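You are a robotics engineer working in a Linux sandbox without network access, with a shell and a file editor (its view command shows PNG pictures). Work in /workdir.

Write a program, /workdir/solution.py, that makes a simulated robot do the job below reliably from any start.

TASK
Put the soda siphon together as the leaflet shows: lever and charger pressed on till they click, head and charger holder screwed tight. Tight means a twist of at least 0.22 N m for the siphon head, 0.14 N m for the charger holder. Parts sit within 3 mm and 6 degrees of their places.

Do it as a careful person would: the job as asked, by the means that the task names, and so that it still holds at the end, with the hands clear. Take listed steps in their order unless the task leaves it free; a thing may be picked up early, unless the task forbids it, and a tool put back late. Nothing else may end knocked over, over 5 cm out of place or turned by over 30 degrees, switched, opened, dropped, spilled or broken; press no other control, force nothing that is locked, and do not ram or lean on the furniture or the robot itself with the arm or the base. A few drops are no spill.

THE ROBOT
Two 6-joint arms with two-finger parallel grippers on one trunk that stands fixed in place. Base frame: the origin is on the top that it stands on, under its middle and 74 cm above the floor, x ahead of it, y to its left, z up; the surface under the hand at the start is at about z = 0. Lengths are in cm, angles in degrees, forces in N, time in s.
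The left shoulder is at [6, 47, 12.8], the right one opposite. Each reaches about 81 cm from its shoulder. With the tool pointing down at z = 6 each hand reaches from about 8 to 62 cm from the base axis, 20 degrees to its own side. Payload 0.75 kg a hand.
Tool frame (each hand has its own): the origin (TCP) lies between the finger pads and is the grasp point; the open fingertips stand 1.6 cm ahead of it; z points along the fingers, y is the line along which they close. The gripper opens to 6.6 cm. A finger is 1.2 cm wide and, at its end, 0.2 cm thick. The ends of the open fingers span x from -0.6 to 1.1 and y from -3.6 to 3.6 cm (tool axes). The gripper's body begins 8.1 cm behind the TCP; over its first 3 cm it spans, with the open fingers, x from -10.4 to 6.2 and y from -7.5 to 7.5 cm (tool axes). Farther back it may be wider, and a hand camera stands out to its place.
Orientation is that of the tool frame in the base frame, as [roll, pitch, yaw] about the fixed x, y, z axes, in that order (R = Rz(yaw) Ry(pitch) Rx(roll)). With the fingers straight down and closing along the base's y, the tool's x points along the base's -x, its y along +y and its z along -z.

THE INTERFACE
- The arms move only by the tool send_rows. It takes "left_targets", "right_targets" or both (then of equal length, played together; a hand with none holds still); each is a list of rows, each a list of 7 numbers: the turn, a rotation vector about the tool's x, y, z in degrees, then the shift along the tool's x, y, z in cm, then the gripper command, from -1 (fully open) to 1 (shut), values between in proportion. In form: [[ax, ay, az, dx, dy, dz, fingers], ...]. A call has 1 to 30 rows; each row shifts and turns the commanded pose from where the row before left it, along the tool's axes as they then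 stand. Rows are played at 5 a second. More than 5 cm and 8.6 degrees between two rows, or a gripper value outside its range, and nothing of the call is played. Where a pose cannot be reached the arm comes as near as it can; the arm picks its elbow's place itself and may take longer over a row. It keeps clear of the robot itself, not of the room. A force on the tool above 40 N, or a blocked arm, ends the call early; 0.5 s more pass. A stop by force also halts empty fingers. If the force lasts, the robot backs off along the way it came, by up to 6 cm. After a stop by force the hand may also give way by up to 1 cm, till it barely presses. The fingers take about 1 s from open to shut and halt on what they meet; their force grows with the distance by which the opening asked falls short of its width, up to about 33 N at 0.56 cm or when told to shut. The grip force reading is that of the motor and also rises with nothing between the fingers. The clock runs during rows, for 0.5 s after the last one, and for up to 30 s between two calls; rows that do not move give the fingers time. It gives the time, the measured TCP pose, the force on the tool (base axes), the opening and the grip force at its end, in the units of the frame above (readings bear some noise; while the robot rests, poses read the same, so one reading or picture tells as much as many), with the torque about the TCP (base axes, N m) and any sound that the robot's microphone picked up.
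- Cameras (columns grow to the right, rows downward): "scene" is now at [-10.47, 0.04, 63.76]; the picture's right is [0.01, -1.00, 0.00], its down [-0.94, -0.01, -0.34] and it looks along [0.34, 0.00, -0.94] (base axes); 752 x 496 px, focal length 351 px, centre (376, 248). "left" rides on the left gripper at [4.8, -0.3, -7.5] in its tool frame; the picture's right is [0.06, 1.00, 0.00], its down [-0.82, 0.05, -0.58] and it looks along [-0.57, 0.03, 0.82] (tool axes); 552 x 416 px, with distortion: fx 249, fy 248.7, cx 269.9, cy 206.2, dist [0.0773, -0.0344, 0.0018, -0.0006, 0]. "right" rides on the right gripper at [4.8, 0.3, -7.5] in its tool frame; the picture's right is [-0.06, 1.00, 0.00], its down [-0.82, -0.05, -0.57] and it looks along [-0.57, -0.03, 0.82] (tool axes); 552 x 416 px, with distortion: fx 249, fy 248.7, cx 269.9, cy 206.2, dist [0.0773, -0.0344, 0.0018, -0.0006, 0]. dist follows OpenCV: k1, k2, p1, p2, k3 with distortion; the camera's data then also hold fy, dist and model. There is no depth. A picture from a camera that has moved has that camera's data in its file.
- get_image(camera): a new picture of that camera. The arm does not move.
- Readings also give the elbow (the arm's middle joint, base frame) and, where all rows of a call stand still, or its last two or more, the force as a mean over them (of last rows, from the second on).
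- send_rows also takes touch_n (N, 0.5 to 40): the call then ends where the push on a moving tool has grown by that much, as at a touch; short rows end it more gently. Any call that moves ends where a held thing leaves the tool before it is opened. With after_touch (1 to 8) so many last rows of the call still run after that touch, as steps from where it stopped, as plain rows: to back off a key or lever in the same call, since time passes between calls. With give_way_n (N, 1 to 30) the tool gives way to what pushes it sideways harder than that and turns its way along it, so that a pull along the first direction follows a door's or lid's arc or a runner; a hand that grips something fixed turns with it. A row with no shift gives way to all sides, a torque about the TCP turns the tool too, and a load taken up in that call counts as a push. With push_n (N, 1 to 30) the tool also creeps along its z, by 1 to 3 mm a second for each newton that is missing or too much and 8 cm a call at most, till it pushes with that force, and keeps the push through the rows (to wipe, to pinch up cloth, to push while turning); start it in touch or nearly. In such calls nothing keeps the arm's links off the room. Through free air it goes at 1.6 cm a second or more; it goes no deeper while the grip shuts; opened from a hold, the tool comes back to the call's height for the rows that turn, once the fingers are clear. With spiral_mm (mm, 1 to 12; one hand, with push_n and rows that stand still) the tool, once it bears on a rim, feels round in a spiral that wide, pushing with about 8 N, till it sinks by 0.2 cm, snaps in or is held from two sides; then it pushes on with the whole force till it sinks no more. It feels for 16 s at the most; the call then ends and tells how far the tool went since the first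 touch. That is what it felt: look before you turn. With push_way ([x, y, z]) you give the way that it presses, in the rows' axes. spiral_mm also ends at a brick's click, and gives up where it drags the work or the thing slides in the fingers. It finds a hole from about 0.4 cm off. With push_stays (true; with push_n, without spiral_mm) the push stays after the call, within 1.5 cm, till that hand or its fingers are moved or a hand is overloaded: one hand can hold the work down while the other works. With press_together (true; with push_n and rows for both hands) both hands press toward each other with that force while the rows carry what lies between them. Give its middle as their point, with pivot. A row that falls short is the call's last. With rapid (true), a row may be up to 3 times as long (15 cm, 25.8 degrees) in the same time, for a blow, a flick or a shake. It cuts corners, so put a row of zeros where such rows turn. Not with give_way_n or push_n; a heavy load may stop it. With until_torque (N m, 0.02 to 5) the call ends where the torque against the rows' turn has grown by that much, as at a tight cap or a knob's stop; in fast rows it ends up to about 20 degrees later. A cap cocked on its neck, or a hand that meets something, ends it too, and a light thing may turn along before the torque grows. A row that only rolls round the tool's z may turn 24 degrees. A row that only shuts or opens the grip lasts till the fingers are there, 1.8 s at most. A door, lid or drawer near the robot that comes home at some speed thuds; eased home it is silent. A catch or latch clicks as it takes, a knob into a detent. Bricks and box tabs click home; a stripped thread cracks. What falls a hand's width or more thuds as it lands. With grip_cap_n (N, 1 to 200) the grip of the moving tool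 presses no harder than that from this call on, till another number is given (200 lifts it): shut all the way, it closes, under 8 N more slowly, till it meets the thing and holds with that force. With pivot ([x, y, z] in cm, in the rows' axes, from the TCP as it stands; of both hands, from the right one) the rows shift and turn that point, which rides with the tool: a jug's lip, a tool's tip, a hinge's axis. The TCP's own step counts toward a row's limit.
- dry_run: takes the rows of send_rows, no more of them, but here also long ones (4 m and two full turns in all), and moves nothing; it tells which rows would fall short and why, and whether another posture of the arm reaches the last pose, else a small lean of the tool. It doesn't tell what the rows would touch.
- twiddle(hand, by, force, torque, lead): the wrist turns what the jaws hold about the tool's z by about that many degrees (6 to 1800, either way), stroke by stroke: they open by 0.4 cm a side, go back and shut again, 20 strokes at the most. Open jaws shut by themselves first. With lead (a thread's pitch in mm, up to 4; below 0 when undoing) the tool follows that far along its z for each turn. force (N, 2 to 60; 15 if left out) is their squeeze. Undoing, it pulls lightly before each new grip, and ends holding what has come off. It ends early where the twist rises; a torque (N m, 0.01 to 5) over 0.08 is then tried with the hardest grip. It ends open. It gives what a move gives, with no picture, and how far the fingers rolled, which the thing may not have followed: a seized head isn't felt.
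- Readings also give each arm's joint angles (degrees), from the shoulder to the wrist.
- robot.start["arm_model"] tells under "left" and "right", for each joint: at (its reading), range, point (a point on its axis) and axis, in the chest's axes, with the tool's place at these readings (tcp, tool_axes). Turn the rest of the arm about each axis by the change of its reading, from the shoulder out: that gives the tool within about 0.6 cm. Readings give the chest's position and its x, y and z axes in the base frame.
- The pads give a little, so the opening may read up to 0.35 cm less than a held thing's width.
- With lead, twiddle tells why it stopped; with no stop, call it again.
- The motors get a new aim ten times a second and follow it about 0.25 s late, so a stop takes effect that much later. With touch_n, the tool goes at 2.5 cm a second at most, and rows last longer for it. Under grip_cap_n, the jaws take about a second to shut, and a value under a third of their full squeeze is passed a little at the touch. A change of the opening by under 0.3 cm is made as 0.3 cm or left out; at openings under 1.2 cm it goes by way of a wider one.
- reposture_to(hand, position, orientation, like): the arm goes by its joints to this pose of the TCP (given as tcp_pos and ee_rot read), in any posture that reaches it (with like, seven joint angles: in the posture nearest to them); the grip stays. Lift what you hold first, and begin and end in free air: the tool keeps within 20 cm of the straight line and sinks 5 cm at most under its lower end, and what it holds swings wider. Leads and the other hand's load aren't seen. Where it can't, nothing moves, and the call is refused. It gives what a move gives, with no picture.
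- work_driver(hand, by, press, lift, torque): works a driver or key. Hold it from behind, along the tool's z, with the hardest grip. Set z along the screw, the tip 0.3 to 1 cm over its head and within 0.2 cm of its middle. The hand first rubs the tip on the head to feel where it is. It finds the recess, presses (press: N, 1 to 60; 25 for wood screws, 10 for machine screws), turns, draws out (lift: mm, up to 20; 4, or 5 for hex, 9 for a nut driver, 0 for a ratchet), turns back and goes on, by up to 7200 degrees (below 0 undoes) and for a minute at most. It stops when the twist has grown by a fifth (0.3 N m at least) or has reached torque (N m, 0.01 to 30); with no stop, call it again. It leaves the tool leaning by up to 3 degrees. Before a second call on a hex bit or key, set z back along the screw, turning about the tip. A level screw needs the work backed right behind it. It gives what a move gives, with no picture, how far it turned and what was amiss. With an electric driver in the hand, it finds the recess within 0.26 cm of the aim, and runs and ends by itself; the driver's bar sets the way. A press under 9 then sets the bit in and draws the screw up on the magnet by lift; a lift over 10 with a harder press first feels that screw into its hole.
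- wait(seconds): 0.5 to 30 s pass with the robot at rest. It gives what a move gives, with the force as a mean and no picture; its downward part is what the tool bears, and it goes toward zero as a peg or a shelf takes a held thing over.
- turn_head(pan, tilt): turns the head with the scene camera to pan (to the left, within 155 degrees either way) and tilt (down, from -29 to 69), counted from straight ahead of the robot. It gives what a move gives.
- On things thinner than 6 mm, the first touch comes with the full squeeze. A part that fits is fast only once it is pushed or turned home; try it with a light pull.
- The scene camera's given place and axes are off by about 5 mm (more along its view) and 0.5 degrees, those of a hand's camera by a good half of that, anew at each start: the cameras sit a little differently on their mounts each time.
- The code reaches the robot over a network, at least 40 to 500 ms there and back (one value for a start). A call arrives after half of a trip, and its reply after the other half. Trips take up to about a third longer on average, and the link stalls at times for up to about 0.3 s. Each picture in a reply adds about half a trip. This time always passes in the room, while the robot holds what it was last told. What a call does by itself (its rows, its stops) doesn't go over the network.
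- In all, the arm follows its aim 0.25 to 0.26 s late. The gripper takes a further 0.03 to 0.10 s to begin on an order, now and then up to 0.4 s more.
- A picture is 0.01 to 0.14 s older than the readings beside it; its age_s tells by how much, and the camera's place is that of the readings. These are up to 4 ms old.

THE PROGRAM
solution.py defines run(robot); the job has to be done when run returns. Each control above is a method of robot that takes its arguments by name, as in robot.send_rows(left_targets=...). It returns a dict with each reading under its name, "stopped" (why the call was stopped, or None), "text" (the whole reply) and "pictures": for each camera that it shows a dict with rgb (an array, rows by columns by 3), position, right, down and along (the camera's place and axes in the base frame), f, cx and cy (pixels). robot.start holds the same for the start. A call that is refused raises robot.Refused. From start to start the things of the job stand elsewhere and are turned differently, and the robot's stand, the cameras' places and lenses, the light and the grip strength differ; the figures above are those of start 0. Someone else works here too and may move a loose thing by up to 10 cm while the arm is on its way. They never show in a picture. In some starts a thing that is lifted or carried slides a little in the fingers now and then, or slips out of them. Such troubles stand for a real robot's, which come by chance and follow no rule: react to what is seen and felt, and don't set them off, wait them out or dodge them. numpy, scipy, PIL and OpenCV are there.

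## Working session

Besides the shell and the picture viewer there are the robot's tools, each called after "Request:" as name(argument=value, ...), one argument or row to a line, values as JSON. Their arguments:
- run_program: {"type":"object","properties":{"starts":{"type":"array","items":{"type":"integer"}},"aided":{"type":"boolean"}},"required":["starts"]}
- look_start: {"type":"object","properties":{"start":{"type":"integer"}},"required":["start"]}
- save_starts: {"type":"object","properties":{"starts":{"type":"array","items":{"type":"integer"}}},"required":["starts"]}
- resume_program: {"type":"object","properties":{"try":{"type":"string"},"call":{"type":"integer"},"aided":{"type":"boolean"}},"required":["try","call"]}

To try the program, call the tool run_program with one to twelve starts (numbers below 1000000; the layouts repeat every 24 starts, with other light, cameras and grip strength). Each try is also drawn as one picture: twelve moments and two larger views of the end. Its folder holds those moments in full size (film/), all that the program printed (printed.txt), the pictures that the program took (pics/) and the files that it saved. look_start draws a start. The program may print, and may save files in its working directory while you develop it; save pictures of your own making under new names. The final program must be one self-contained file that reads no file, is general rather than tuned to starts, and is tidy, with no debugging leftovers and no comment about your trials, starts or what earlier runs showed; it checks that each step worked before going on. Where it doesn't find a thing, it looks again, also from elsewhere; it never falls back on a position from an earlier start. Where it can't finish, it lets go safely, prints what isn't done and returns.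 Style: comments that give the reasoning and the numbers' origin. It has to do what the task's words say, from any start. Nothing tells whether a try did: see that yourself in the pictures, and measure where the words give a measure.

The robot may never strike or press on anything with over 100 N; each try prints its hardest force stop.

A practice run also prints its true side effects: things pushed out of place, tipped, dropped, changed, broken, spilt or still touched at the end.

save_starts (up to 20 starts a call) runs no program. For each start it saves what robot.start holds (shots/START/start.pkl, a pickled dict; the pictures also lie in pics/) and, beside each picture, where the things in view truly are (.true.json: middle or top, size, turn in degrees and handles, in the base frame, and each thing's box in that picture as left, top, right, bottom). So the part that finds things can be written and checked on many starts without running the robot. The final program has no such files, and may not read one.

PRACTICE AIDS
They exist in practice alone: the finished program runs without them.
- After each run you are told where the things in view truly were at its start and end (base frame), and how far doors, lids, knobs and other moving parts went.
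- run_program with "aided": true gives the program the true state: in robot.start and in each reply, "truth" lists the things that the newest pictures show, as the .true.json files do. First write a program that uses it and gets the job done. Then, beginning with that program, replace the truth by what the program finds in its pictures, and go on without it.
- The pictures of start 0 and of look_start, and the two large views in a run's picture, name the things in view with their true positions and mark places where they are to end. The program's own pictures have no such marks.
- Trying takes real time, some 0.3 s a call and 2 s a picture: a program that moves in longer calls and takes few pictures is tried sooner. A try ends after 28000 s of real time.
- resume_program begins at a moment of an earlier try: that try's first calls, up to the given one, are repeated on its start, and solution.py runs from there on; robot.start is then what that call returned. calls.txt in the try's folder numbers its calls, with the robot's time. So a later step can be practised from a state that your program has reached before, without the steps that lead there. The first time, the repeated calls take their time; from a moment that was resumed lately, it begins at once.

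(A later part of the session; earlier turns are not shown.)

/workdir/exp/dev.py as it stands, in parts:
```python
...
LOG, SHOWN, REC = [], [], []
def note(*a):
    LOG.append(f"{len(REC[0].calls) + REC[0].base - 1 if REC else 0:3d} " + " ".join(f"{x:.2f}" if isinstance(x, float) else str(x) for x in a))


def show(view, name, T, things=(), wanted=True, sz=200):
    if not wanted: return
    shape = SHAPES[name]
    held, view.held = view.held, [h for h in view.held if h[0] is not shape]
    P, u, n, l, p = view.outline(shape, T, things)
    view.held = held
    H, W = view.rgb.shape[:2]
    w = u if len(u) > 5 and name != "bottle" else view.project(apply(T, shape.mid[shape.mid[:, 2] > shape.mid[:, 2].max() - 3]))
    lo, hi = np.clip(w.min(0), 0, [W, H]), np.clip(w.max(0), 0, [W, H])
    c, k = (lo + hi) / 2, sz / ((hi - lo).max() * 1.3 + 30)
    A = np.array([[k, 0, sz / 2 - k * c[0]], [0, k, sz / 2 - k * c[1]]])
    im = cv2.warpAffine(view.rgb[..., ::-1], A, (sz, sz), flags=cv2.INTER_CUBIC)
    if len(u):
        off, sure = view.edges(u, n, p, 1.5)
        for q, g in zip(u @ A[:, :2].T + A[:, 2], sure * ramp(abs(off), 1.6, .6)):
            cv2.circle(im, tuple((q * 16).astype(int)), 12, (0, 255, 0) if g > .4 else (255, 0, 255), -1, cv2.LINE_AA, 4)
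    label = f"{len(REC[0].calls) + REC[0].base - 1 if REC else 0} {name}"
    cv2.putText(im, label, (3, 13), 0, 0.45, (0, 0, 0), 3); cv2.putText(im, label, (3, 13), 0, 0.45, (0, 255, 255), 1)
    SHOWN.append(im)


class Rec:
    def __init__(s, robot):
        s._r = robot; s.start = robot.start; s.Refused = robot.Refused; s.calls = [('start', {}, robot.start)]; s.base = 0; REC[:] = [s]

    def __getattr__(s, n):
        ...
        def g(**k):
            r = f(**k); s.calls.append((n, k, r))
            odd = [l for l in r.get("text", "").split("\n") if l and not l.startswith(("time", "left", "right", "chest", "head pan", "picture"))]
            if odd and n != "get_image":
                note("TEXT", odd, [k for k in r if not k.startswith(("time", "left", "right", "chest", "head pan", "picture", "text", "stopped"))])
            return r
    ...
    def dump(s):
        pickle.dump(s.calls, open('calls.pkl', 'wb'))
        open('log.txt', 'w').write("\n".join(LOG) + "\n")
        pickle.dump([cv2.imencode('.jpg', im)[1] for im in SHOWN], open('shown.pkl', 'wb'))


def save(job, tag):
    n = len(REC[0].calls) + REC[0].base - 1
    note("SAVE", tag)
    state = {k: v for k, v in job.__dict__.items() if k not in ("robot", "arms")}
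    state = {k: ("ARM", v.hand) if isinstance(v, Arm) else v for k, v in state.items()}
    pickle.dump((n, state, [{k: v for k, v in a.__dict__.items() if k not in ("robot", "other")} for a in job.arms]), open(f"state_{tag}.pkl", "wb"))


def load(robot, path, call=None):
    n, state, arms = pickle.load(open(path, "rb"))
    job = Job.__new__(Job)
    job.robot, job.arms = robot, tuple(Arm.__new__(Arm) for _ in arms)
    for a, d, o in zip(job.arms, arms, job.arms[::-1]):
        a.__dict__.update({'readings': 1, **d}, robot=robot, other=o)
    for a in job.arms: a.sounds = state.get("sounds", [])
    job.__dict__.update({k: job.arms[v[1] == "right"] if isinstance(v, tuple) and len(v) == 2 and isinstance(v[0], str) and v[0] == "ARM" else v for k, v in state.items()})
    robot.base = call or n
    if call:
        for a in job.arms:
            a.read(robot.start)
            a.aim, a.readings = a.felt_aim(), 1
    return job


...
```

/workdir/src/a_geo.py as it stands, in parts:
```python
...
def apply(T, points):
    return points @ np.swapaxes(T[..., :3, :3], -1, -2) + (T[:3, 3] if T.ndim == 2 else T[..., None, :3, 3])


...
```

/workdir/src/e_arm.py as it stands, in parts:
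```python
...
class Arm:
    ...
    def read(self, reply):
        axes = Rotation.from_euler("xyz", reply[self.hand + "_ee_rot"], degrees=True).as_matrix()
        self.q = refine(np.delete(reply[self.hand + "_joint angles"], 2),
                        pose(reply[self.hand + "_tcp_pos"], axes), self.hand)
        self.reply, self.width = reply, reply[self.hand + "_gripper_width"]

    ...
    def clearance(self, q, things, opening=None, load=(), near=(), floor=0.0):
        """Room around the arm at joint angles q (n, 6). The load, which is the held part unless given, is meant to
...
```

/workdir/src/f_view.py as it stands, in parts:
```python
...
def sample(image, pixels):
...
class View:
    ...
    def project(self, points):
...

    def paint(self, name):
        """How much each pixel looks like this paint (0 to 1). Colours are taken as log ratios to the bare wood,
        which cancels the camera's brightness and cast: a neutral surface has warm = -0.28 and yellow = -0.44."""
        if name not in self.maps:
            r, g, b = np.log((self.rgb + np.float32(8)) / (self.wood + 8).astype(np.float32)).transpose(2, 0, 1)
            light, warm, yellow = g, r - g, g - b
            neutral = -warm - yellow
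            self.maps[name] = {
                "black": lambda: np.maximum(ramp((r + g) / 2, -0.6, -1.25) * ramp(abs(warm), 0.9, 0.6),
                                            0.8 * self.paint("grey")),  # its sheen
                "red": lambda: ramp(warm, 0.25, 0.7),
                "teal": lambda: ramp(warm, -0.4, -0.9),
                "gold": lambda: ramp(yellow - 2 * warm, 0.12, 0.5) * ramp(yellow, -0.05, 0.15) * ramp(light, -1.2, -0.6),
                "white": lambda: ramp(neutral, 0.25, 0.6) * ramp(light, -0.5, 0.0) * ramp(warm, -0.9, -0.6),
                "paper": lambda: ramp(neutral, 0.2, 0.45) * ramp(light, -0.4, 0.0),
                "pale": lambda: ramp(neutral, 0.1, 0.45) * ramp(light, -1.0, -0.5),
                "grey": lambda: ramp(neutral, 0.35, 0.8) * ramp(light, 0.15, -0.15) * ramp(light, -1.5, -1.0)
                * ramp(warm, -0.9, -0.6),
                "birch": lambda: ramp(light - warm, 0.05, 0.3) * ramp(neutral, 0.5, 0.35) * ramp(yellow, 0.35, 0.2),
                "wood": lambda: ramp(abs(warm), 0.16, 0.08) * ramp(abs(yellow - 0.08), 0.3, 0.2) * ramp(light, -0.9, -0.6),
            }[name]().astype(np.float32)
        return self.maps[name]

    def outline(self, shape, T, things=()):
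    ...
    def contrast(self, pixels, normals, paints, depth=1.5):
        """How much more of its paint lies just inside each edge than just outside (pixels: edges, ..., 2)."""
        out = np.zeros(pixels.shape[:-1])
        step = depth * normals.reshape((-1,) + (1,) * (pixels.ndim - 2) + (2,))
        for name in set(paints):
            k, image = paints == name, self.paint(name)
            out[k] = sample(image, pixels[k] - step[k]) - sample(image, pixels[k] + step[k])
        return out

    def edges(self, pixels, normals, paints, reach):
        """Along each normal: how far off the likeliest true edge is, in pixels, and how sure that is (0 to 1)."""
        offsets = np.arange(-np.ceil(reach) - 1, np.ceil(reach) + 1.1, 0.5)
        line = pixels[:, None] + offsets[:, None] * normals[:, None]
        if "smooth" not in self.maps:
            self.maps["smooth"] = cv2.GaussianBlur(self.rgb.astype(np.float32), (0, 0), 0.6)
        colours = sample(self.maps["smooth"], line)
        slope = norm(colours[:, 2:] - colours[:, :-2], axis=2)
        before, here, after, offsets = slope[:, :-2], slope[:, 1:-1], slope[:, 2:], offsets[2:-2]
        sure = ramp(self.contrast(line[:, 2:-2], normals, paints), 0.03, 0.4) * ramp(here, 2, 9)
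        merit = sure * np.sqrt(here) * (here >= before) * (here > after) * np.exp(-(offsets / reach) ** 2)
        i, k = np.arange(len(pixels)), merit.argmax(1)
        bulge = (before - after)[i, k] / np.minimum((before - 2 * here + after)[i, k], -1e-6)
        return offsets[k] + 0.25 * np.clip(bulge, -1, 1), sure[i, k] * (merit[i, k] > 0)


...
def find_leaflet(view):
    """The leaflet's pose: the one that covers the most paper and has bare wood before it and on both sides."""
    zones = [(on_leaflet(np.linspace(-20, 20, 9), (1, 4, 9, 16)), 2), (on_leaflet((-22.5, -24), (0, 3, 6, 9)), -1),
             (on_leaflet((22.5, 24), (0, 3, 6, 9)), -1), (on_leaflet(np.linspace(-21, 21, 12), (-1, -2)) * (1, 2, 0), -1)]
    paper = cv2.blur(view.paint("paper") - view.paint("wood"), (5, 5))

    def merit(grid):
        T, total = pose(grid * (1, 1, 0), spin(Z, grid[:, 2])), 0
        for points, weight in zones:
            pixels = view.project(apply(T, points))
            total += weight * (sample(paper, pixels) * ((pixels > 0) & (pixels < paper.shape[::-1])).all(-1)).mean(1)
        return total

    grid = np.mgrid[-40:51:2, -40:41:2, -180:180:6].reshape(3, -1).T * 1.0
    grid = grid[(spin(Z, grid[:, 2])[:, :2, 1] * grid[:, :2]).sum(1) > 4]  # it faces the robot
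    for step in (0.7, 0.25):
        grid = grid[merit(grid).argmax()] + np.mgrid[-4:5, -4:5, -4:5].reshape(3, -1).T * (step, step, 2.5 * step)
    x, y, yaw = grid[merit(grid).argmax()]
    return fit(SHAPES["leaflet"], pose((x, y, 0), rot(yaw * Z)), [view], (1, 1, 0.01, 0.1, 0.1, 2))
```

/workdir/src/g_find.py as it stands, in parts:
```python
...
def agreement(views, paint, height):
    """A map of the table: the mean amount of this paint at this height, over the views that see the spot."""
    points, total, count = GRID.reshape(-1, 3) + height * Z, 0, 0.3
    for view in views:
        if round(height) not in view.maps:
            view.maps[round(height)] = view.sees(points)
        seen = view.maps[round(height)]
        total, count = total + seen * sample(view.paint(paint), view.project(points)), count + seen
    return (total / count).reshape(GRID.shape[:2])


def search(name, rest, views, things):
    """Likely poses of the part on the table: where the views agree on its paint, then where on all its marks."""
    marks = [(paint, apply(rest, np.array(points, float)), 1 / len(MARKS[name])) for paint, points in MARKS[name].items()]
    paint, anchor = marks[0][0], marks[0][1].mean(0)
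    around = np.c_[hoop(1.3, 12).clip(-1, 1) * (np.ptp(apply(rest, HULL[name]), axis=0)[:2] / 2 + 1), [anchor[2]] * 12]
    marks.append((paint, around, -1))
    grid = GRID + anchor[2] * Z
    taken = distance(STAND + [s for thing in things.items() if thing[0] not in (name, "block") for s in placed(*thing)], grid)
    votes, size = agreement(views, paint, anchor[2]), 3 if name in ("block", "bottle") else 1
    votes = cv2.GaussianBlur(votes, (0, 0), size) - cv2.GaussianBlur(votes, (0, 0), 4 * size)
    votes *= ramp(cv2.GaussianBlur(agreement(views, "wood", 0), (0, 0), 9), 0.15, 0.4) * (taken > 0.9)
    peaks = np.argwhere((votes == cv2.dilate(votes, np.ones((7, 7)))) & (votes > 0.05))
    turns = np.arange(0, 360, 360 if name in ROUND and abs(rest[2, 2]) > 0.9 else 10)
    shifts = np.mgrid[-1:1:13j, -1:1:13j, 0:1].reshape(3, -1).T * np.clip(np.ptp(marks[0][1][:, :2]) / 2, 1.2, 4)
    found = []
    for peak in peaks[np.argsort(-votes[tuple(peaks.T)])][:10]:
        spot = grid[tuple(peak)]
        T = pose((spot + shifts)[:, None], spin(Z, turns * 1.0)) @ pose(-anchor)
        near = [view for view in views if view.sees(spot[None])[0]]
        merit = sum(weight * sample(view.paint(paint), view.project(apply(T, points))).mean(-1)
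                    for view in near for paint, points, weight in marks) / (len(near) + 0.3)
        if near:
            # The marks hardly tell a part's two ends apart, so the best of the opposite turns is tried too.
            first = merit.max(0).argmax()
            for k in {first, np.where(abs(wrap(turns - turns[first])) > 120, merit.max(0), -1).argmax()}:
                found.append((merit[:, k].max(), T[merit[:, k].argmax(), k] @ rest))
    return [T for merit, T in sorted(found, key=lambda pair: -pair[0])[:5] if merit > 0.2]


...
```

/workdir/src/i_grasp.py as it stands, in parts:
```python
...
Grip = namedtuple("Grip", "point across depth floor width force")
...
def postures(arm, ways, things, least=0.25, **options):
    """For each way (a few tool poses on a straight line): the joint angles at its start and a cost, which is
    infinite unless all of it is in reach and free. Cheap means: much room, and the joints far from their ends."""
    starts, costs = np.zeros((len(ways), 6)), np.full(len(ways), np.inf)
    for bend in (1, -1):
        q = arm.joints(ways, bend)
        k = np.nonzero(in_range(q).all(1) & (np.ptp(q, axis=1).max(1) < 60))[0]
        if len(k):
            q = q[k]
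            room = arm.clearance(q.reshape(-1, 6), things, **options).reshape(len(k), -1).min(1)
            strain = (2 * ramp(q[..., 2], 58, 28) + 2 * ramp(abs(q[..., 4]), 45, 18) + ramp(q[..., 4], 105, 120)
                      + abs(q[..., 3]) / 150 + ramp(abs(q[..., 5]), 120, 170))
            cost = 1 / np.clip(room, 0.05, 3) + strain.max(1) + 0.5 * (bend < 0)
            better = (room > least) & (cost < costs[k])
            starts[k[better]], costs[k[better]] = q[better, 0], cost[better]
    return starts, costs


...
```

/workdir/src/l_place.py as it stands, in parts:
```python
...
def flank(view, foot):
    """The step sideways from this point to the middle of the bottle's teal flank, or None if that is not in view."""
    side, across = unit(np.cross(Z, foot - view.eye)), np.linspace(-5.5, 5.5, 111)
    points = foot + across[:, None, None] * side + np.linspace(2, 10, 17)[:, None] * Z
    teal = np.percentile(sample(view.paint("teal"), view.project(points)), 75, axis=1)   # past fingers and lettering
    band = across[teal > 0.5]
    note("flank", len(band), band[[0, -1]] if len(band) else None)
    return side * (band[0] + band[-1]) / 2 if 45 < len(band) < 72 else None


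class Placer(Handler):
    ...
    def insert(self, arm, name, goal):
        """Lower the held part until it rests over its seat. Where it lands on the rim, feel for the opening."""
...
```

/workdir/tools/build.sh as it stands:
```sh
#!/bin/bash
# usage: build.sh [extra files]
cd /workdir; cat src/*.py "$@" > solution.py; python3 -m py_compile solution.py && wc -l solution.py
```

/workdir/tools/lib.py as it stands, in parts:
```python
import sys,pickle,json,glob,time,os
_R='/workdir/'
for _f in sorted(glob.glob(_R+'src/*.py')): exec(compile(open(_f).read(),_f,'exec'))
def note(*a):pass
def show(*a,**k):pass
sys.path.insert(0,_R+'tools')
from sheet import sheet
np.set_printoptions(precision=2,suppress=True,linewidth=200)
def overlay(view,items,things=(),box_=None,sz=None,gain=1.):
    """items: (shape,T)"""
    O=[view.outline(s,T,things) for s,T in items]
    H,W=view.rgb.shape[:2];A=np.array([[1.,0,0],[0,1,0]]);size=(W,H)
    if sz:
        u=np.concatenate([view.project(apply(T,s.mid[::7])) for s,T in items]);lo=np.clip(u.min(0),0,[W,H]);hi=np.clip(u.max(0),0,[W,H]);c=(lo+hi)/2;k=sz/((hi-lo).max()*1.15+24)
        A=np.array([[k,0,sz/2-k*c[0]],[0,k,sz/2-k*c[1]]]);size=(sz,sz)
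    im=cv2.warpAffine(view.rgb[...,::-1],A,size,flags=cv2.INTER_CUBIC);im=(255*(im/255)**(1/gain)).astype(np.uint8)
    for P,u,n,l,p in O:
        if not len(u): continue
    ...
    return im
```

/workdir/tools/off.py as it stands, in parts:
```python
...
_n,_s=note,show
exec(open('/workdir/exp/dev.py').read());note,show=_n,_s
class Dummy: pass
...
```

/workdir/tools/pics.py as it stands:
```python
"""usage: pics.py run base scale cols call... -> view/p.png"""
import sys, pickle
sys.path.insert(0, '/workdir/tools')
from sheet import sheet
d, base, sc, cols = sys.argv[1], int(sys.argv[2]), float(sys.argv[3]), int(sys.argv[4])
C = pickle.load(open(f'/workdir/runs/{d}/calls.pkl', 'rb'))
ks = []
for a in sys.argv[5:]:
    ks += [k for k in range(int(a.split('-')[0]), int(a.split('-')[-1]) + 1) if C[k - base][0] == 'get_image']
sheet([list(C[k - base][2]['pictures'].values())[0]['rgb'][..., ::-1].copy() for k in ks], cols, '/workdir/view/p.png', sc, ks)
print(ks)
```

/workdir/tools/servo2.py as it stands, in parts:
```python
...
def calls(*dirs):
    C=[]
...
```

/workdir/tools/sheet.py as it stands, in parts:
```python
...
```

```bash
cd /workdir; export OMP_NUM_THREADS=1 OPENBLAS_NUM_THREADS=1; grep -n "paint(" src/*.py tools/lib.py exp/dev.py | cut -c1-170
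python3 - <<'E'
import re
def sub(p,*pairs):
    s=open(p).read()
    for a,b in pairs:
        assert a in s,(p,a)
        s=s.replace(a,b)
    open(p,'w').write(s)
sub('src/f_view.py',
('''    def paint(self, name):
        """How much each pixel looks like this paint (0 to 1).''','''    def paint(self, name):
        """How much each pixel looks like this paint (0 to 255).'''),
('0.8 * self.paint("grey")),','0.8 / 255 * self.paint("grey")),'),
('            self.maps[name] = {\n','            self.maps[name] = np.uint8(255 * {\n'),
('''            }[name]().astype(np.float32)
        return self.maps[name]
''','''            }[name]())
        return self.maps[name]

    def amount(self, name, pixels):
        """How much of this paint there is at these pixels (0 to 1)."""
        return sample(self.paint(name), pixels) / np.float32(255)
'''),
('''            k, image = paints == name, self.paint(name)
            out[k] = sample(image, pixels[k] - step[k]) - sample(image, pixels[k] + step[k])
''','''            k = paints == name
            out[k] = self.amount(name, pixels[k] - step[k]) - self.amount(name, pixels[k] + step[k])
'''),
('''        if "smooth" not in self.maps:
            self.maps["smooth"] = cv2.GaussianBlur(self.rgb.astype(np.float32), (0, 0), 0.6)
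        colours = sample(self.maps["smooth"], line)
''','''        colours = sample(cv2.GaussianBlur(self.rgb.astype(np.float32), (0, 0), 0.6), line)
'''),
('cv2.blur(view.paint("paper") - view.paint("wood"), (5, 5))','cv2.blur(view.paint("paper").astype(np.float32) - view.paint("wood"), (5, 5))'),
('''    def merit(grid):
        T, total''','''    def merits(grid):
        T, total'''),
('''        return total

    grid = np.mgrid[-40''','''        return total

    def best(grid):
        return grid[np.concatenate([merits(part) for part in np.array_split(grid, 20)]).argmax()]

    grid = np.mgrid[-40'''),
('grid = grid[merit(grid).argmax()] + np.mgrid','grid = best(grid) + np.mgrid'),
('x, y, yaw = grid[merit(grid).argmax()]','x, y, yaw = best(grid)'),
)
sub('src/g_find.py',('sample(view.paint(paint), view.project(points))','view.amount(paint, view.project(points))'),
('sample(view.paint(paint), view.project(apply(T, points)))','view.amount(paint, view.project(apply(T, points)))'))
sub('src/l_place.py',('sample(view.paint("teal"), view.project(points))','view.amount("teal", view.project(points))'))
sub('exp/dev.py',
('''    LOG.append(f"{len(REC[0].calls) + REC[0].base - 1 if REC else 0:3d} " + " ".join(f"{x:.2f}" if isinstance(x, float) else str(x) for x in a))
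''','''    with open("log.txt", "a") as f:
        f.write(f"{len(REC[0].calls) + REC[0].base - 1 if REC else 0:3d} " + " ".join(f"{x:.2f}" if isinstance(x, float) else str(x) for x in a) + "\\n")
'''),
("    SHOWN.append(im)","    SHOWN.append(cv2.imencode('.jpg', im)[1])"),
("s.calls = [('start', {}, robot.start)]; s.base = 0; REC[:] = [s]","s.calls = [0]; s.base = 0; REC[:] = [s]\n        s.f = open('stream.pkl', 'wb'); pickle.dump(('start', {}, robot.start), s.f)"),
("s.calls.append((n, k, r))","s.calls.append(0); pickle.dump((n, k, r), s.f)"),
('''        pickle.dump(s.calls, open('calls.pkl', 'wb'))
        open('log.txt', 'w').write("\\n".join(LOG) + "\\n")
        pickle.dump([cv2.imencode('.jpg', im)[1] for im in SHOWN], open('shown.pkl', 'wb'))
''','''        s.f.close()
        with open('stream.pkl', 'rb') as f:
            pickle.dump([pickle.load(f) for _ in s.calls], open('calls.pkl', 'wb'))
        os.remove('stream.pkl')
        pickle.dump(SHOWN, open('shown.pkl', 'wb'))
'''),
('[{k: v for k, v in a.__dict__.items() if k not in ("robot", "other")} for a in job.arms]','[{k: tuple(v) if isinstance(v, Grip) else v for k, v in a.__dict__.items() if k not in ("robot", "other")} for a in job.arms]'),
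("robot=robot, other=o)\n","robot=robot, other=o)\n        a.grasp = a.grasp and Grip(*a.grasp)\n"),
)
E
cd tools; python3 t_mem.py 036_start26
```

```text
src/f_view.py:84:    def paint(self, name):
src/f_view.py:93:                                            0.8 * self.paint("grey")),  # its sheen
src/f_view.py:126:            k, image = paints == name, self.paint(name)
src/f_view.py:199:    paper = cv2.blur(view.paint("paper") - view.paint("wood"), (5, 5))
src/g_find.py:52:        total, count = total + seen * sample(view.paint(paint), view.project(points)), count + seen
src/g_find.py:75:        merit = sum(weight * sample(view.paint(paint), view.project(apply(T, points))).mean(-1)
src/l_place.py:21:    teal = np.percentile(sample(view.paint("teal"), view.project(points)), 75, axis=1)   # past fingers and lettering
import 86 MB peak 87 now 0 s
replay 117 MB peak 117 now 0 s
before cal 152 MB peak 141 now 2 s
after cal 217 MB peak 174 now 7 s
survey 261 MB peak 224 now 29 s
leaflet [34.73  3.04  0.01]; bottle [14.65  0.63  0.06]; block [10.34 25.81  0.02]; dip tube [10.34 25.81  0.58]; head [23.54  9.19  0.04]; holder [ -3.5  -30.21   1.32]; charger [24.77 35.5   0.93]; lever [ 23.18 -10.03   0.04]; neck tube [ 1.69 12.85  0.02]; gasket [-0.88 30.55  0.01]; 
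outlook 342 MB peak 194 now 31 s
```

```bash
cd /workdir; export OMP_NUM_THREADS=1 OPENBLAS_NUM_THREADS=1
cat > tools/ed.py <<'E'
def sub(p,*pairs):
    p='/workdir/'+p;s=open(p).read()
    for a,b in pairs:
        assert s.count(a)==1,(p,s.count(a),a)
        s=s.replace(a,b)
    open(p,'w').write(s)
E
python3 - <<'E'
import sys;sys.path.insert(0,'tools')
from ed import sub
sub('src/i_grasp.py',('''            room = arm.clearance(q.reshape(-1, 6), things, **options).reshape(len(k), -1).min(1)
''','''            batches = np.array_split(q.reshape(-1, 6), len(k) // 50 + 1)
            room = np.concatenate([arm.clearance(batch, things, **options) for batch in batches]).reshape(len(k), -1).min(1)
'''))
E
cd tools; python3 t_mem.py 036_start26 | tail -n 1; cd ..; tools/build.sh exp/dev.py; rm -rf bak/src_036; cp -r src bak/src_037
```

```text
outlook 269 MB peak 235 now 31 s
2150 solution.py
```

Request:
run_program(
  starts=[24,25,26,27,28,29,30,31,32,33],
)

```text
start 24: the program ran to its end; ended at 778 s after 366 calls; force stops 0; side effects: none; picture: runs/037_start24/film.png
truly, at the start (base frame, cm): soda siphon bottle middle [13.5, -25.1, 7.7], turned -128.0 degrees; neck tube middle [-3.1, 17.4, 2.4], turned 15.0 degrees; dip tube middle [13.0, 26.0, 8.2], turned -90.0 degrees; gasket middle [11.2, 7.7, 0.4], turned 19.0 degrees; siphon head middle [10.7, -7.2, 2.8], turned 72.0 degrees; siphon lever middle [-9.0, -7.1, 0.9], turned 155.0 degrees; soda charger middle [21.5, 22.4, 0.9], turned -135.0 degrees; charger holder middle [20.2, 6.7, 1.4], turned -153.0 degrees; leaflet middle [38.7, -4.9, 13.3], turned -88.0 degrees; leaflet middle [60.1, 1.0, 13.3], turned 90.0 degrees; drying block middle [13.0, 26.0, 1.5], turned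 -90.0 degrees
truly, at the end (base frame, cm): soda siphon bottle middle [2.3, 12.2, 7.7], turned -113.0 degrees; siphon head middle [4.6, 12.5, 17.7], turned 63.0 degrees; siphon lever middle [-9.0, -7.1, 0.9], turned 155.0 degrees; soda charger middle [21.5, 22.4, 0.9], turned -135.0 degrees; charger holder middle [20.2, 6.7, 1.4], turned -153.0 degrees; drying block middle [13.0, 26.0, 1.5], turned -90.0 degrees
Setback: the fingers missed the gasket
Setback: the fingers are not round the bottle
Setback: the fingers are not round the bottle
Setback: the fingers are not round the bottle
Setback: the right arm was stopped: stopped in row 4 (right hand): the held thing left the tool; the commanded pose is now the measured one
Setback: the bottle is not where it was
Setback: the fingers met something on their way to the head
Setback: the fingers met something on their way to the head
Not done: screw the head, place the lever, press the lever, place the charger, press the charger, place the holder, screw the holder

start 25: the program ran to its end; ended at 1439 s after 685 calls; force stops 0; side effects: none; picture: runs/037_start25/film.png
truly, at the start (base frame, cm): soda siphon bottle middle [20.0, 7.6, 7.7], turned 100.0 degrees; neck tube middle [0.9, 10.4, 2.4], turned 170.0 degrees; dip tube middle [20.8, 33.2, 8.2], turned -115.0 degrees; gasket middle [2.4, 24.6, 0.4], turned -137.0 degrees; siphon head middle [17.6, -8.5, 2.8], turned 12.0 degrees; siphon lever middle [12.0, -24.3, 0.9], turned -79.0 degrees; soda charger middle [22.1, 20.0, 0.9], turned -176.0 degrees; charger holder middle [3.8, -13.0, 1.4], turned -66.0 degrees; drying block middle [20.8, 33.2, 1.5], turned -115.0 degrees
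truly, at the end (base frame, cm): soda siphon bottle middle [20.4, 8.2, 7.7], turned 96.0 degrees; siphon head middle [18.4, 7.1, 17.0], turned -95.0 degrees; siphon lever middle [22.7, 8.0, 19.7], turned -95.0 degrees; charger holder middle [20.1, 4.8, 21.5], turned 27.0 degrees; drying block middle [20.8, 33.2, 1.5], turned -115.0 degrees
The siphon is put together.

start 26: the program ran to its end; ended at 1863 s after 943 calls; force stops 0; side effects: none; picture: runs/037_start26/film.png
truly, at the start (base frame, cm): soda siphon bottle middle [14.2, 0.7, 7.7], turned 154.0 degrees; neck tube middle [1.2, 12.9, 2.4], turned 155.0 degrees; dip tube middle [9.7, 25.9, 8.2], turned -79.0 degrees; gasket middle [-1.5, 30.6, 0.4], turned 103.0 degrees; siphon head middle [22.6, 11.6, 2.8], turned 158.0 degrees; siphon lever middle [24.2, -11.6, 0.9], turned -140.0 degrees; soda charger middle [26.6, 37.7, 0.9], turned -140.0 degrees; charger holder middle [-0.3, -29.5, 1.4], turned -170.0 degrees; drying block middle [9.7, 25.9, 1.5], turned -79.0 degrees
truly, at the end (base frame, cm): soda siphon bottle middle [11.3, 5.2, 7.7], turned 156.0 degrees; siphon head middle [12.5, 7.1, 17.0], turned 114.0 degrees; siphon lever middle [9.2, 4.3, 19.7], turned 113.0 degrees; charger holder middle [9.9, 8.3, 22.0], turned -25.0 degrees; drying block middle [9.7, 25.9, 1.5], turned -79.0 degrees
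Setback: the neck tube sticks on its way down
Setback: the lever does not go in
Setback: the lever does not go in
Setback: the fingers met something on their way round the holder
Setback: the fingers met something on their way round the holder
Setback: the holder is not seen on its seat
Setback: the holder is nowhere to be seen
Setback: the holder is nowhere to be seen
Setback: the holder is not where it was
Setback: the holder is nowhere to be seen
Not done: place the holder, screw the holder

start 27: the program ran to its end; ended at 1560 s after 748 calls; force stops 0; side effects: none; picture: runs/037_start27/film.png
truly, at the start (base frame, cm): soda siphon bottle middle [32.3, 24.8, 7.7], turned -67.0 degrees; neck tube middle [0.7, 23.1, 2.4], turned -118.0 degrees; dip tube middle [18.6, 24.6, 8.2], turned -108.0 degrees; gasket middle [3.1, -7.2, 0.4], turned -175.0 degrees; siphon head middle [24.2, -15.8, 2.8], turned -14.0 degrees; siphon lever middle [17.5, -28.5, 0.9], turned 33.0 degrees; soda charger middle [12.5, 7.4, 0.9], turned 38.0 degrees; charger holder middle [19.3, -5.6, 1.4], turned 156.0 degrees; drying block middle [18.6, 24.6, 1.5], turned -108.0 degrees
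truly, at the end (base frame, cm): soda siphon bottle middle [24.9, 10.2, 7.7], turned -98.0 degrees; siphon head middle [22.7, 10.0, 17.0], turned -119.0 degrees; siphon lever middle [26.9, 9.1, 19.7], turned -119.0 degrees; charger holder middle [23.3, 7.2, 21.5], turned -148.0 degrees; drying block middle [18.6, 24.6, 1.5], turned -108.0 degrees
Setback: the fingers missed the gasket
Setback: the right arm cannot reach along that line
The siphon is put together.

start 28: the program ran to its end; ended at 1282 s after 593 calls; force stops 0; side effects: none; picture: runs/037_start28/film.png
truly, at the start (base frame, cm): soda siphon bottle middle [17.8, -23.0, 7.7], turned 63.0 degrees; neck tube middle [10.5, 8.1, 2.4], turned -38.0 degrees; dip tube middle [26.3, 18.1, 8.2], turned -93.0 degrees; gasket middle [24.4, 38.0, 0.4], turned -59.0 degrees; siphon head middle [20.2, -1.8, 2.8], turned 168.0 degrees; siphon lever middle [7.2, -4.7, 0.9], turned -178.0 degrees; soda charger middle [11.0, 26.7, 0.9], turned -77.0 degrees; charger holder middle [1.1, -28.3, 1.4], turned 49.0 degrees; leaflet middle [42.2, 0.8, 13.3], turned -88.0 degrees; drying block middle [26.3, 18.1, 1.5], turned -93.0 degrees; leaflet middle [65.1, -4.0, 13.3], turned 90.0 degrees
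truly, at the end (base frame, cm): soda siphon bottle middle [18.8, 13.0, 7.7], turned 77.0 degrees; siphon head middle [18.1, 15.1, 17.7], turned 165.0 degrees; siphon lever middle [7.2, -4.7, 0.9], turned -178.0 degrees; soda charger middle [11.0, 26.7, 0.9], turned -77.0 degrees; charger holder middle [1.1, -28.3, 1.4], turned 49.0 degrees; drying block middle [26.3, 18.1, 1.5], turned -93.0 degrees
Setback: the head is not seen on its seat
Setback: the head is nowhere to be seen
Setback: the head is nowhere to be seen
Setback: the head is nowhere to be seen
Setback: the head is nowhere to be seen
Setback: the head is nowhere to be seen
Setback: the head is nowhere to be seen
Not done: place the head, screw the head, place the lever, press the lever, place the charger, press the charger, place the holder, screw the holder

start 29: the program ran to its end; ended at 1548 s after 819 calls; force stops 0; side effects: none; picture: runs/037_start29/film.png
truly, at the start (base frame, cm): soda siphon bottle middle [16.9, 3.2, 7.7], turned -120.0 degrees; neck tube middle [3.2, 24.8, 2.4], turned 27.0 degrees; dip tube middle [14.2, 25.0, 8.2], turned -98.0 degrees; gasket middle [3.6, 19.0, 0.4], turned -81.0 degrees; siphon head middle [12.6, -17.3, 2.8], turned -172.0 degrees; siphon lever middle [4.9, -31.0, 0.9], turned 4.0 degrees; soda charger middle [8.3, -7.4, 0.9], turned 52.0 degrees; charger holder middle [-2.5, -22.6, 1.4], turned 94.0 degrees; leaflet middle [38.1, -4.0, 13.3], turned -87.0 degrees; drying block middle [14.2, 25.0, 1.5], turned -98.0 degrees; leaflet middle [60.1, 1.0, 13.3], turned 90.0 degrees
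truly, at the end (base frame, cm): soda siphon bottle middle [20.1, -7.3, 7.7], turned -117.0 degrees; siphon head middle [22.3, -7.1, 17.0], turned 62.0 degrees; siphon lever middle [18.1, -6.3, 19.7], turned 62.0 degrees; charger holder middle [21.7, -4.3, 21.5], turned -54.0 degrees; drying block middle [14.2, 25.0, 1.5], turned -98.0 degrees
Setback: the dip tube does not go in
Setback: the lever does not go in
Setback: the lever does not go in
The siphon is put together.

start 30: the program ran to its end; ended at 392 s after 206 calls; force stops 0; side effects: none; picture: runs/037_start30/film.png
truly, at the start (base frame, cm): soda siphon bottle middle [14.2, 2.7, 7.7], turned -68.0 degrees; neck tube middle [7.7, 34.8, 2.4], turned -106.0 degrees; dip tube middle [10.8, 18.7, 8.2], turned -85.0 degrees; gasket middle [20.0, 9.9, 0.4], turned 6.0 degrees; siphon head middle [-0.6, -11.8, 2.8], turned -74.0 degrees; siphon lever middle [16.7, -35.2, 0.9], turned -177.0 degrees; soda charger middle [7.4, -6.7, 0.9], turned -98.0 degrees; charger holder middle [14.9, -20.3, 1.4], turned 65.0 degrees; leaflet middle [40.8, 4.7, 13.3], turned -92.0 degrees; drying block middle [10.8, 18.7, 1.5], turned -85.0 degrees; leaflet middle [65.1, 6.0, 13.3], turned 90.0 degrees
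truly, at the end (base frame, cm): soda siphon bottle middle [14.2, 2.7, 7.7], turned -68.0 degrees; neck tube middle [7.7, 34.8, 2.4], turned -106.0 degrees; dip tube middle [10.8, 18.7, 8.2], turned -85.0 degrees; gasket middle [20.0, 9.9, 0.4], turned 6.0 degrees; siphon head middle [-0.6, -11.8, 2.8], turned -74.0 degrees; siphon lever middle [16.7, -35.2, 0.9], turned -177.0 degrees; soda charger middle [7.4, -6.7, 0.9], turned -98.0 degrees; charger holder middle [14.9, -20.3, 1.4], turned 65.0 degrees; drying block middle [10.8, 18.7, 1.5], turned -85.0 degrees
Setback: the fingers met something on their way round the neck tube
Setback: the fingers met something on their way round the neck tube
Setback: the fingers met something on their way round the neck tube
Setback: the fingers met something on their way round the neck tube
Setback: the fingers met something on their way round the neck tube
Setback: the fingers met something on their way round the neck tube
Setback: the fingers met something on their way round the neck tube
Not done: place the neck tube, place the dip tube, place the gasket, place the head, screw the head, place the lever, press the lever, place the charger, press the charger, place the holder, screw the holder

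start 31: the program ran to its end; ended at 1280 s after 605 calls; force stops 0; side effects: none; picture: runs/037_start31/film.png
truly, at the start (base frame, cm): soda siphon bottle middle [6.5, -9.8, 7.7], turned -105.0 degrees; neck tube middle [-2.3, 22.1, 2.4], turned 69.0 degrees; dip tube middle [16.8, 21.1, 8.2], turned -89.0 degrees; gasket middle [-0.9, 13.0, 0.4], turned -94.0 degrees; siphon head middle [21.2, -6.5, 2.8], turned 132.0 degrees; siphon lever middle [23.4, 4.9, 0.9], turned 56.0 degrees; soda charger middle [15.9, 35.5, 0.9], turned -65.0 degrees; charger holder middle [6.9, -27.8, 1.4], turned 161.0 degrees; drying block middle [16.8, 21.1, 1.5], turned -89.0 degrees; leaflet middle [41.5, -5.6, 13.3], turned -89.0 degrees
truly, at the end (base frame, cm): soda siphon bottle middle [9.6, 7.4, 7.7], turned -108.0 degrees; siphon head middle [11.6, 6.2, 17.0], turned 26.0 degrees; siphon lever middle [8.7, 9.4, 19.7], turned 26.0 degrees; charger holder middle [12.7, 8.9, 21.5], turned -51.0 degrees; drying block middle [16.8, 21.1, 1.5], turned -89.0 degrees
The siphon is put together.

start 32: the program ran to its end; ended at 1358 s after 606 calls; force stops 0; side effects: none; picture: runs/037_start32/film.png
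truly, at the start (base frame, cm): soda siphon bottle middle [12.3, -9.7, 7.7], turned -101.0 degrees; neck tube middle [0.4, 25.1, 2.4], turned 13.0 degrees; dip tube middle [18.0, 21.0, 8.2], turned -90.0 degrees; gasket middle [18.8, 6.1, 0.4], turned -75.0 degrees; siphon head middle [30.0, -28.2, 2.8], turned -15.0 degrees; siphon lever middle [22.7, -3.0, 0.9], turned 136.0 degrees; soda charger middle [11.1, 27.9, 0.9], turned -62.0 degrees; charger holder middle [7.0, -27.4, 1.4], turned -112.0 degrees; leaflet middle [42.8, 4.8, 13.3], turned -94.0 degrees; drying block middle [18.0, 21.0, 1.5], turned -90.0 degrees; leaflet middle [65.1, -4.0, 13.3], turned 90.0 degrees
truly, at the end (base frame, cm): soda siphon bottle middle [10.5, 6.1, 7.7], turned -101.0 degrees; siphon head middle [12.2, 4.7, 17.0], turned 17.0 degrees; siphon lever middle [9.8, 8.3, 19.7], turned 17.0 degrees; charger holder middle [13.7, 7.2, 21.5], turned -147.0 degrees; drying block middle [18.0, 21.0, 1.5], turned -90.0 degrees
The siphon is put together.

start 33: the program ran to its end; ended at 1674 s after 766 calls; force stops 0; side effects: none; picture: runs/037_start33/film.png
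truly, at the start (base frame, cm): soda siphon bottle middle [19.2, 24.2, 7.7], turned 2.0 degrees; neck tube middle [-13.3, -20.4, 2.4], turned 72.0 degrees; dip tube middle [-0.2, -21.1, 8.2], turned 88.0 degrees; gasket middle [8.4, -22.1, 0.4], turned -16.0 degrees; siphon head middle [8.3, 23.3, 2.8], turned 58.0 degrees; siphon lever middle [-2.6, 31.2, 0.9], turned -48.0 degrees; soda charger middle [1.7, 11.4, 0.9], turned 127.0 degrees; charger holder middle [11.4, -0.5, 1.4], turned 75.0 degrees
truly, at the end (base frame, cm): soda siphon bottle middle [15.6, 7.2, 7.7], turned -34.0 degrees; siphon head middle [16.1, 5.0, 17.0], turned -21.0 degrees; siphon lever middle [16.4, 9.4, 19.7], turned -20.0 degrees; charger holder middle [18.8, 6.0, 21.6], turned 176.0 degrees; drying block middle [-0.2, -21.1, 1.5], turned 88.0 degrees
Setback: the dip tube does not go in
Setback: the right arm cannot reach along that line
The siphon is put together.
```

```bash
cd /workdir; cat > tools/lg.sh <<'E'
#!/bin/bash
# lg.sh run first last [all]
f=/workdir/runs/$1/log.txt
if [ -n "$4" ]; then p="^$"; else p="   creep\|   twist\|   review\|SAVE\|TEXT"; fi
grep -v "^      \[" $f | awk -v a=${2:-0} -v b=${3:-99999} '$1>=a && $1<=b' | grep -v "$p" | sed 's/  */ /g; s/\[ /[/g; s/ \]/]/g; s/0\.\([0-9]\)/.\1/g' | cut -c1-170
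E
chmod +x tools/lg.sh; tools/lg.sh 037_start30 54 95 all; echo; tools/lg.sh 037_start24 54 999 | grep -v "sighted\|in hand\|vantages"
```

```text
 54 find bottle .69 [13.83 2.66 .17] [-0. -0. 1.]
 54 find block .92 [1.48 18.63 .11] [0. -0. 1.]
 54 find dip tube .68 [1.43 18.61 .65] [-0. -0. 1.]
 54 find head .83 [.63 -1.15 .05] [-0. 0. 1.]
 54 find holder .87 [16.2 -17.17 1.52] [-.41 -.91 -0.]
 54 find charger .67 [6.74 -9.92 1.02] [.14 .99 0.]
 54 find lever .80 [16.42 -32.96 .08] [0. -0. 1.]
 54 find neck tube .82 [7.3 34.72 .15] [0. -0. 1.]
 54 find gasket .93 [19.78 9.8 .11] [0. -0. 1.]
 54 sighted bottle .72 [.03 .04 -.14 -0. -0. 0.]
 54 sighted block .95 [-.03 .05 -.11 0. 0. .1]
 54 sighted dip tube .71 [.02 .07 -.12 0. -0. -0.]
 54 sighted head .84 [-.03 -0. -.05 -0. -0. -.13]
 54 sighted holder .90 [-.02 -.02 -.12 -0. 0. .01]
 54 sighted charger .67 [-.03 0. -.07 -0. 0. .05]
 54 sighted lever .80 [-.01 -.05 -.1 0. 0. .04]
 54 sighted neck tube .82 [-.04 .05 -.1 0. 0. 0.]
 54 sighted gasket .93 [-.05 .07 -.09 0. 0. 0.]
 55 review bottle .67
 55 review block .94
 55 review dip tube .64
 55 review head .77
 55 review holder .86
 55 review charger .72
 55 review lever .71
 55 review neck tube .81
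 55 review gasket .76
 55 SAVE 11_0
 55 STEP place neck tube 107.60
 55 outlook 
 55 take neck tube 2.59 left [86.85 -43.11 147.94 -3.3 74.88 -39.27] [-0. 0. -1.] (0, 0, 4.7)
 57 sighted neck tube .86 [.05 -.04 -.13 -0. 0. -0.]
 59 sighted neck tube .87 [0. -.02 -.03 -0. 0. -0.]
 61 creep [.13 -.1 -4.6] .14 [.42 -.01 -.02] .46
 62 creep [.13 -.11 -4.58] .29 [.41 -.01 -.02] .55
 63 creep [.11 -.13 -4.57] .45 [.41 .03 -.04] .32
 64 creep [.05 .06 -4.39] .44 [.73 .03 -.14] 3.93
 65 creep [.04 .05 -4.38] .59 [.7 .04 -.15] 4.46
 65 SETBACK the fingers met something on their way round the neck tube
 67 review bottle .67
 67 review block .94
 67 review dip tube .63
 67 review head .76
 67 review holder .86
 67 review charger .71
 67 review lever .71
 67 review neck tube .81
 67 review gasket .76
 67 SAVE 11_1
 67 STEP place neck tube 187.20
 67 take neck tube 2.70 left [93.78 -35.05 144.85 -6.78 76.65 -31.38] [.13 0. -.99] (0, 0, 4.7)
 69 sighted neck tube .94 [0. .05 .03 0. 0. 0.]
 71 sighted neck tube .95 [0. -.01 .04 -0. 0. 0.]
 73 creep [.3 .13 -4.18] .00 [.36 -.19 -.22] 4.79
 74 creep [.23 .3 -3.92] .00 [.33 -.13 -.26] 3.44
 75 creep [.2 .39 -3.72] .00 [.33 -.12 -.3] 3.19
 76 creep [.21 .42 -3.46] .00 [.32 -.13 -.24] 3.56
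 77 creep [.22 .39 -3.35] .05 [.28 -.17 -.25] 3.18
 78 creep [.22 .37 -3.32] .19 [.24 -.16 -.24] 3.15
 79 creep [.22 .36 -3.31] .35 [.22 -.16 -.24] 2.78
 80 creep [.22 .34 -3.29] .49 [.18 -.16 -.24] 3.05
 81 creep [.22 .33 -3.26] .64 [.09 -.14 -.18] 2.72
 82 creep [.22 .35 -3.24] .79 [.17 -.16 -.24] 3.29
 83 creep [.22 .35 -3.22] .94 [.16 -.15 -.23] 2.94
 84 creep [.23 .34 -3.21] 1.10 [.14 -.14 -.2] 3.55
 85 creep [.23 .34 -3.2] 1.26 [.14 -.13 -.14] 2.26
 86 creep [.22 .34 -3.19] 1.42 [.09 -.09 -.12] 2.63
 87 creep [.22 .34 -3.19] 1.59 [.09 -.09 -.12] 2.27
 88 creep [.22 .34 -3.18] 1.75 [.1 -.08 -.22] 2.11
 89 creep [.22 .33 -3.17] 1.91 [.1 -.08 -.22] 2.45
 90 creep [.22 .34 -3.17] 2.07 [.13 -.08 -.22] 1.84
 90 SETBACK the fingers met something on their way round the neck tube
 92 review bottle .67
 92 review block .94
 92 review dip tube .63
 92 review head .79
 92 review holder .86
 92 review charger .71
 92 review lever .72
 92 review neck tube .81
 92 review gasket .76
 92 SAVE 11_2
 92 STEP place neck tube 223.80
 92 take neck tube 2.78 left [86.61 -42.96 148.07 -3.3 74.59 -39.51] [0. 0. -1.] (0, 0, 4.7)
 94 sighted neck tube .90 [-.01 .01 -.02 -0. 0. -0.]

 54 find bottle .64 [13.89 -25. .11] [-0. 0. 1.]
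 54 find block .74 [13.19 26.11 .03] [-0. 0. 1.]
 54 find dip tube .80 [13.2 26.12 .58] [0. -0. 1.]
 54 find head .83 [8.8 -7.7 .08] [0. -0. 1.]
 54 find holder .91 [17.34 5.24 1.43] [.89 .45 0.]
 54 find charger .61 [19.45 2.27 .96] [.71 .71 -0.]
 54 find lever .81 [-7.75 -5.09 -.01] [0. -0. 1.]
 54 find neck tube .85 [-2.93 17.41 .03] [-0. 0. 1.]
 54 find gasket .95 [11.51 7.81 .05] [-0. 0. 1.]
 55 STEP place neck tube 107.30
 55 outlook 
 55 move bottle 39.09 [3.6 12. 0.]
 55 take bottle 1.67 right [67.99 -43.26 133.04 .81 69.58 -6.53] [-.38 -0. -.92] (0, 0, 14.5)
 65 grip bottle 2.92 33.00
 76 take neck tube 2.74 left [113.22 -2.63 116.14 -6.62 69.33 -63.52] [.13 -0. -.99] (0, 0, 4.7)
 87 grip neck tube 2.69 9.50
100 lowered neck tube [0. 0. 0.] 4.16 [-.08 -.13 4.16 -.35 -.12 -.24]
108 lowered neck tube [-.14 -.04 0.] 3.79 [-.07 .01 3.79 -.45 .19 .11]
113 lowered neck tube [-.07 -.02 0.] .68 [-.11 -.02 .68 -.16 .09 -.07]
117 seated neck tube .75 [.01 -.01 .09 .28 -.32 0.]
120 STEP place dip tube 275.40
120 take dip tube 1.42 left [72.69 -32.59 122.11 -.81 82.88 13.27] [-.13 -0. -.99] (0, 0, 14.7)
131 grip dip tube .86 2.70
147 lowered dip tube [0. 0. 0.] 13.03 [-.04 -.04 13.03 .11 -.18 -.17]
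152 lowered dip tube [0. 0. 0.] .11 [-.04 -.03 .11 -.25 .1 .14]
156 seated dip tube .57 [.02 .01 -.13 .07 .29 0.]
158 STEP place gasket 332.40
158 take gasket 1.82 left [76.49 12.86 104.28 9.28 62.69 88.06] [.13 0. -.99] (0, 0, .45)
168 grip gasket .00 1.70
168 SETBACK the fingers missed the gasket
182 seated gasket .00 [0. 0. .12 0. 0. 0.]
182 find gasket .95 [14.38 12.42 .15] [0. 0. 1.]
182 STEP place gasket 387.50
182 take gasket 2.09 left [73.62 18.93 96.12 4.4 79.35 12.96] [.26 0. -.97] (0, 0, .45)
192 grip gasket 2.54 6.30
210 lowered gasket [0. 0. 0.] .25 [.01 .11 .25 -.47 -.25 .23]
215 seated gasket .87 [-.01 -.07 .41 1.34 .55 0.]
217 STEP place head 442.90
217 outlook 
217 take head 5.34 left [87.54 43.56 49.29 .81 86.96 -64.45] [0. 0. -1.] (-.14, .14, 2.2)
228 grip head 3.98 33.00
246 lowered head [0. 0. 0.] .65 [-.02 .11 .65 .53 .21 .03]
251 seated head .91 [-.08 .14 .37 .39 -.03 -4.93]
253 STEP screw head 53.50
253 steady 4.48 right [66.92 42.6 93.54 99.92 79.17 -135.4]
256 flank 66 [-2.8 4.8]
258 flank 65 [-3.9 4.]
264 held 5.42 33.30
264 SETBACK the fingers are not round the bottle
270 STEP screw head 569.40
270 steady 4.50 right [66.92 42.6 93.54 99.92 79.17 -135.4]
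273 flank 56 [-1.9 4.7]
275 flank 55 [-3.2 3.4]
287 held 5.54 32.90
287 SETBACK the fingers are not round the bottle
293 STEP screw head 612.60
293 steady 4.56 right [66.92 42.6 93.54 99.92 79.17 -135.4]
296 flank 55 [-1.5 4.2]
298 flank 60 [-2.9 3.6]
312 held 5.38 32.80
312 SETBACK the fingers are not round the bottle
313 SETBACK the right arm was stopped: stopped in row 4 (right hand): the held thing left the tool; the commanded pose is now the measured one
319 STEP screw head 66.90
319 steady 4.97 right [66.34 46.1 79.6 83.01 8.16 -122.69]
322 flank 56 [-2.2 3.3]
324 flank 56 [-2.8 2.7]
329 held 6.04 32.80
329 reach down head left .34 145.00 [93.7 -1.7 93.43 .79 88.01 119.47]
331 SETBACK the bottle is not where it was
345 STEP screw head 722.10
345 reach down head left .34 11.00 [95.71 -2.1 93.5 .79 88.33 95.66]
349 short 2.05 [2.38 12.16 2.27] [2.47 12.27 14.91]
349 SETBACK the fingers met something on their way to the head
354 STEP screw head 743.50
354 reach down head left .34 11.00 [95.75 -2.16 93.66 .79 88.24 96.32]
358 short 2.04 [2.35 12.2 2.27] [2.54 12.33 14.93]
358 SETBACK the fingers met something on their way to the head
```

```bash
cd /workdir; sed -i 's#s/0\\.\\(\[0-9\]\\)/.\\1/g#s/\\b0\\.\\([0-9]\\)/.\\1/g#' tools/lg.sh; tail -n 1 tools/lg.sh | cut -c100-; grep -h TEXT runs/037_start*/log.txt | cut -c10-150 | sed 's/[0-9.]\+/N/g' | sort | uniq -c | sort -rn | head; grep "TEXT\|take\|SETB" runs/037_start30/log.txt | cut -c1-200 | head -20; python3 - <<'E'
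import pickle
C=pickle.load(open('/workdir/runs/037_start30/calls.pkl','rb'))
for k in (56,58,60,61,65): r=C[k][2];print(k,r['left_tcp_pos'],r['left_ee_rot'],r['left_joint angles'],r['left_force'],r['left_elbow'],len(C[k][1]['left_targets']))
E
python3 tools/pics.py 037_start30 0 0.8 3 55 57 59 67
```

```text
/  */ /g; s/\[ /[/g; s/ \]/]/g; s/\b0\.\([0-9]\)/.\1/g' | cut -c1-170
     14 ['heard: snap'] ['heard']
      9 ['stopped in row N (left hand): the torque grew by the amount asked; the commanded pose is now the measured one'] []
      2 ['stopped in row N (right hand): the torque grew by the amount asked; the commanded pose is now the measured one'] []
      1 ['stopped in row N (right hand): the held thing left the tool; the commanded pose is now the measured one'] []
 55 take neck tube 2.59 left [ 86.85 -43.11 147.94  -3.3   74.88 -39.27] [-0.  0. -1.] (0, 0, 4.7)
 65 SETBACK the fingers met something on their way round the neck tube
 67 take neck tube 2.70 left [ 93.78 -35.05 144.85  -6.78  76.65 -31.38] [ 0.13  0.   -0.99] (0, 0, 4.7)
 90 SETBACK the fingers met something on their way round the neck tube
 92 take neck tube 2.78 left [ 86.61 -42.96 148.07  -3.3   74.59 -39.51] [ 0.  0. -1.] (0, 0, 4.7)
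105 SETBACK the fingers met something on their way round the neck tube
107 take neck tube 2.79 left [ 76.94 -35.55 144.95   0.61  76.65  24.84] [ 0.13  0.   -0.99] (0, 0, 4.7)
133 SETBACK the fingers met something on their way round the neck tube
138 take neck tube 3.03 left [ 93.8  -35.14 144.82  -6.77  76.78 -31.37] [ 0.13 -0.   -0.99] (0, 0, 4.7)
163 SETBACK the fingers met something on their way round the neck tube
165 take neck tube 2.61 left [ 86.64 -42.96 148.1   -3.3   74.57 -39.48] [ 0. -0. -1.] (0, 0, 4.7)
173 SETBACK the fingers met something on their way round the neck tube
175 take neck tube 3.51 left [ 76.99 -35.53 145.02   0.62  76.56  24.89] [ 0.13  0.   -0.99] (0, 0, 4.7)
202 SETBACK the fingers met something on their way round the neck tube
56 [7.85, 34.18, 11.09] [177.3, -1.7, 53.1] [86.7, -43.3, 0.0, 148.1, -3.3, 74.9, -39.4] [3.0, -8.3, 2.8] [5.1, 63.19, 38.71] 25
58 [7.76, 34.16, 10.2] [177.1, -1.4, 53.0] [87.1, -42.9, 0.0, 149.7, -3.3, 72.4, -39.0] [-0.3, 4.1, 6.6] [5.2, 62.98, 38.81] 5
60 [7.73, 34.13, 10.13] [177.1, -1.4, 53.1] [87.1, -42.9, 0.0, 149.9, -3.3, 72.2, -39.0] [0.3, 0.5, 6.1] [5.2, 62.98, 38.81] 6
61 [7.73, 34.15, 10.1] [177.1, -1.4, 53.0] [87.1, -42.8, 0.0, 149.9, -3.3, 72.2, -39.0] [0.9, 1.1, 5.5] [5.2, 62.98, 38.81] 3
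65 [7.82, 34.01, 9.87] [176.9, -1.2, 53.1] [86.8, -42.5, 0.0, 150.2, -3.3, 71.3, -39.2] [-2.1, 4.3, 5.9] [5.11, 62.91, 38.91] 3
[55, 57, 59, 67]
```

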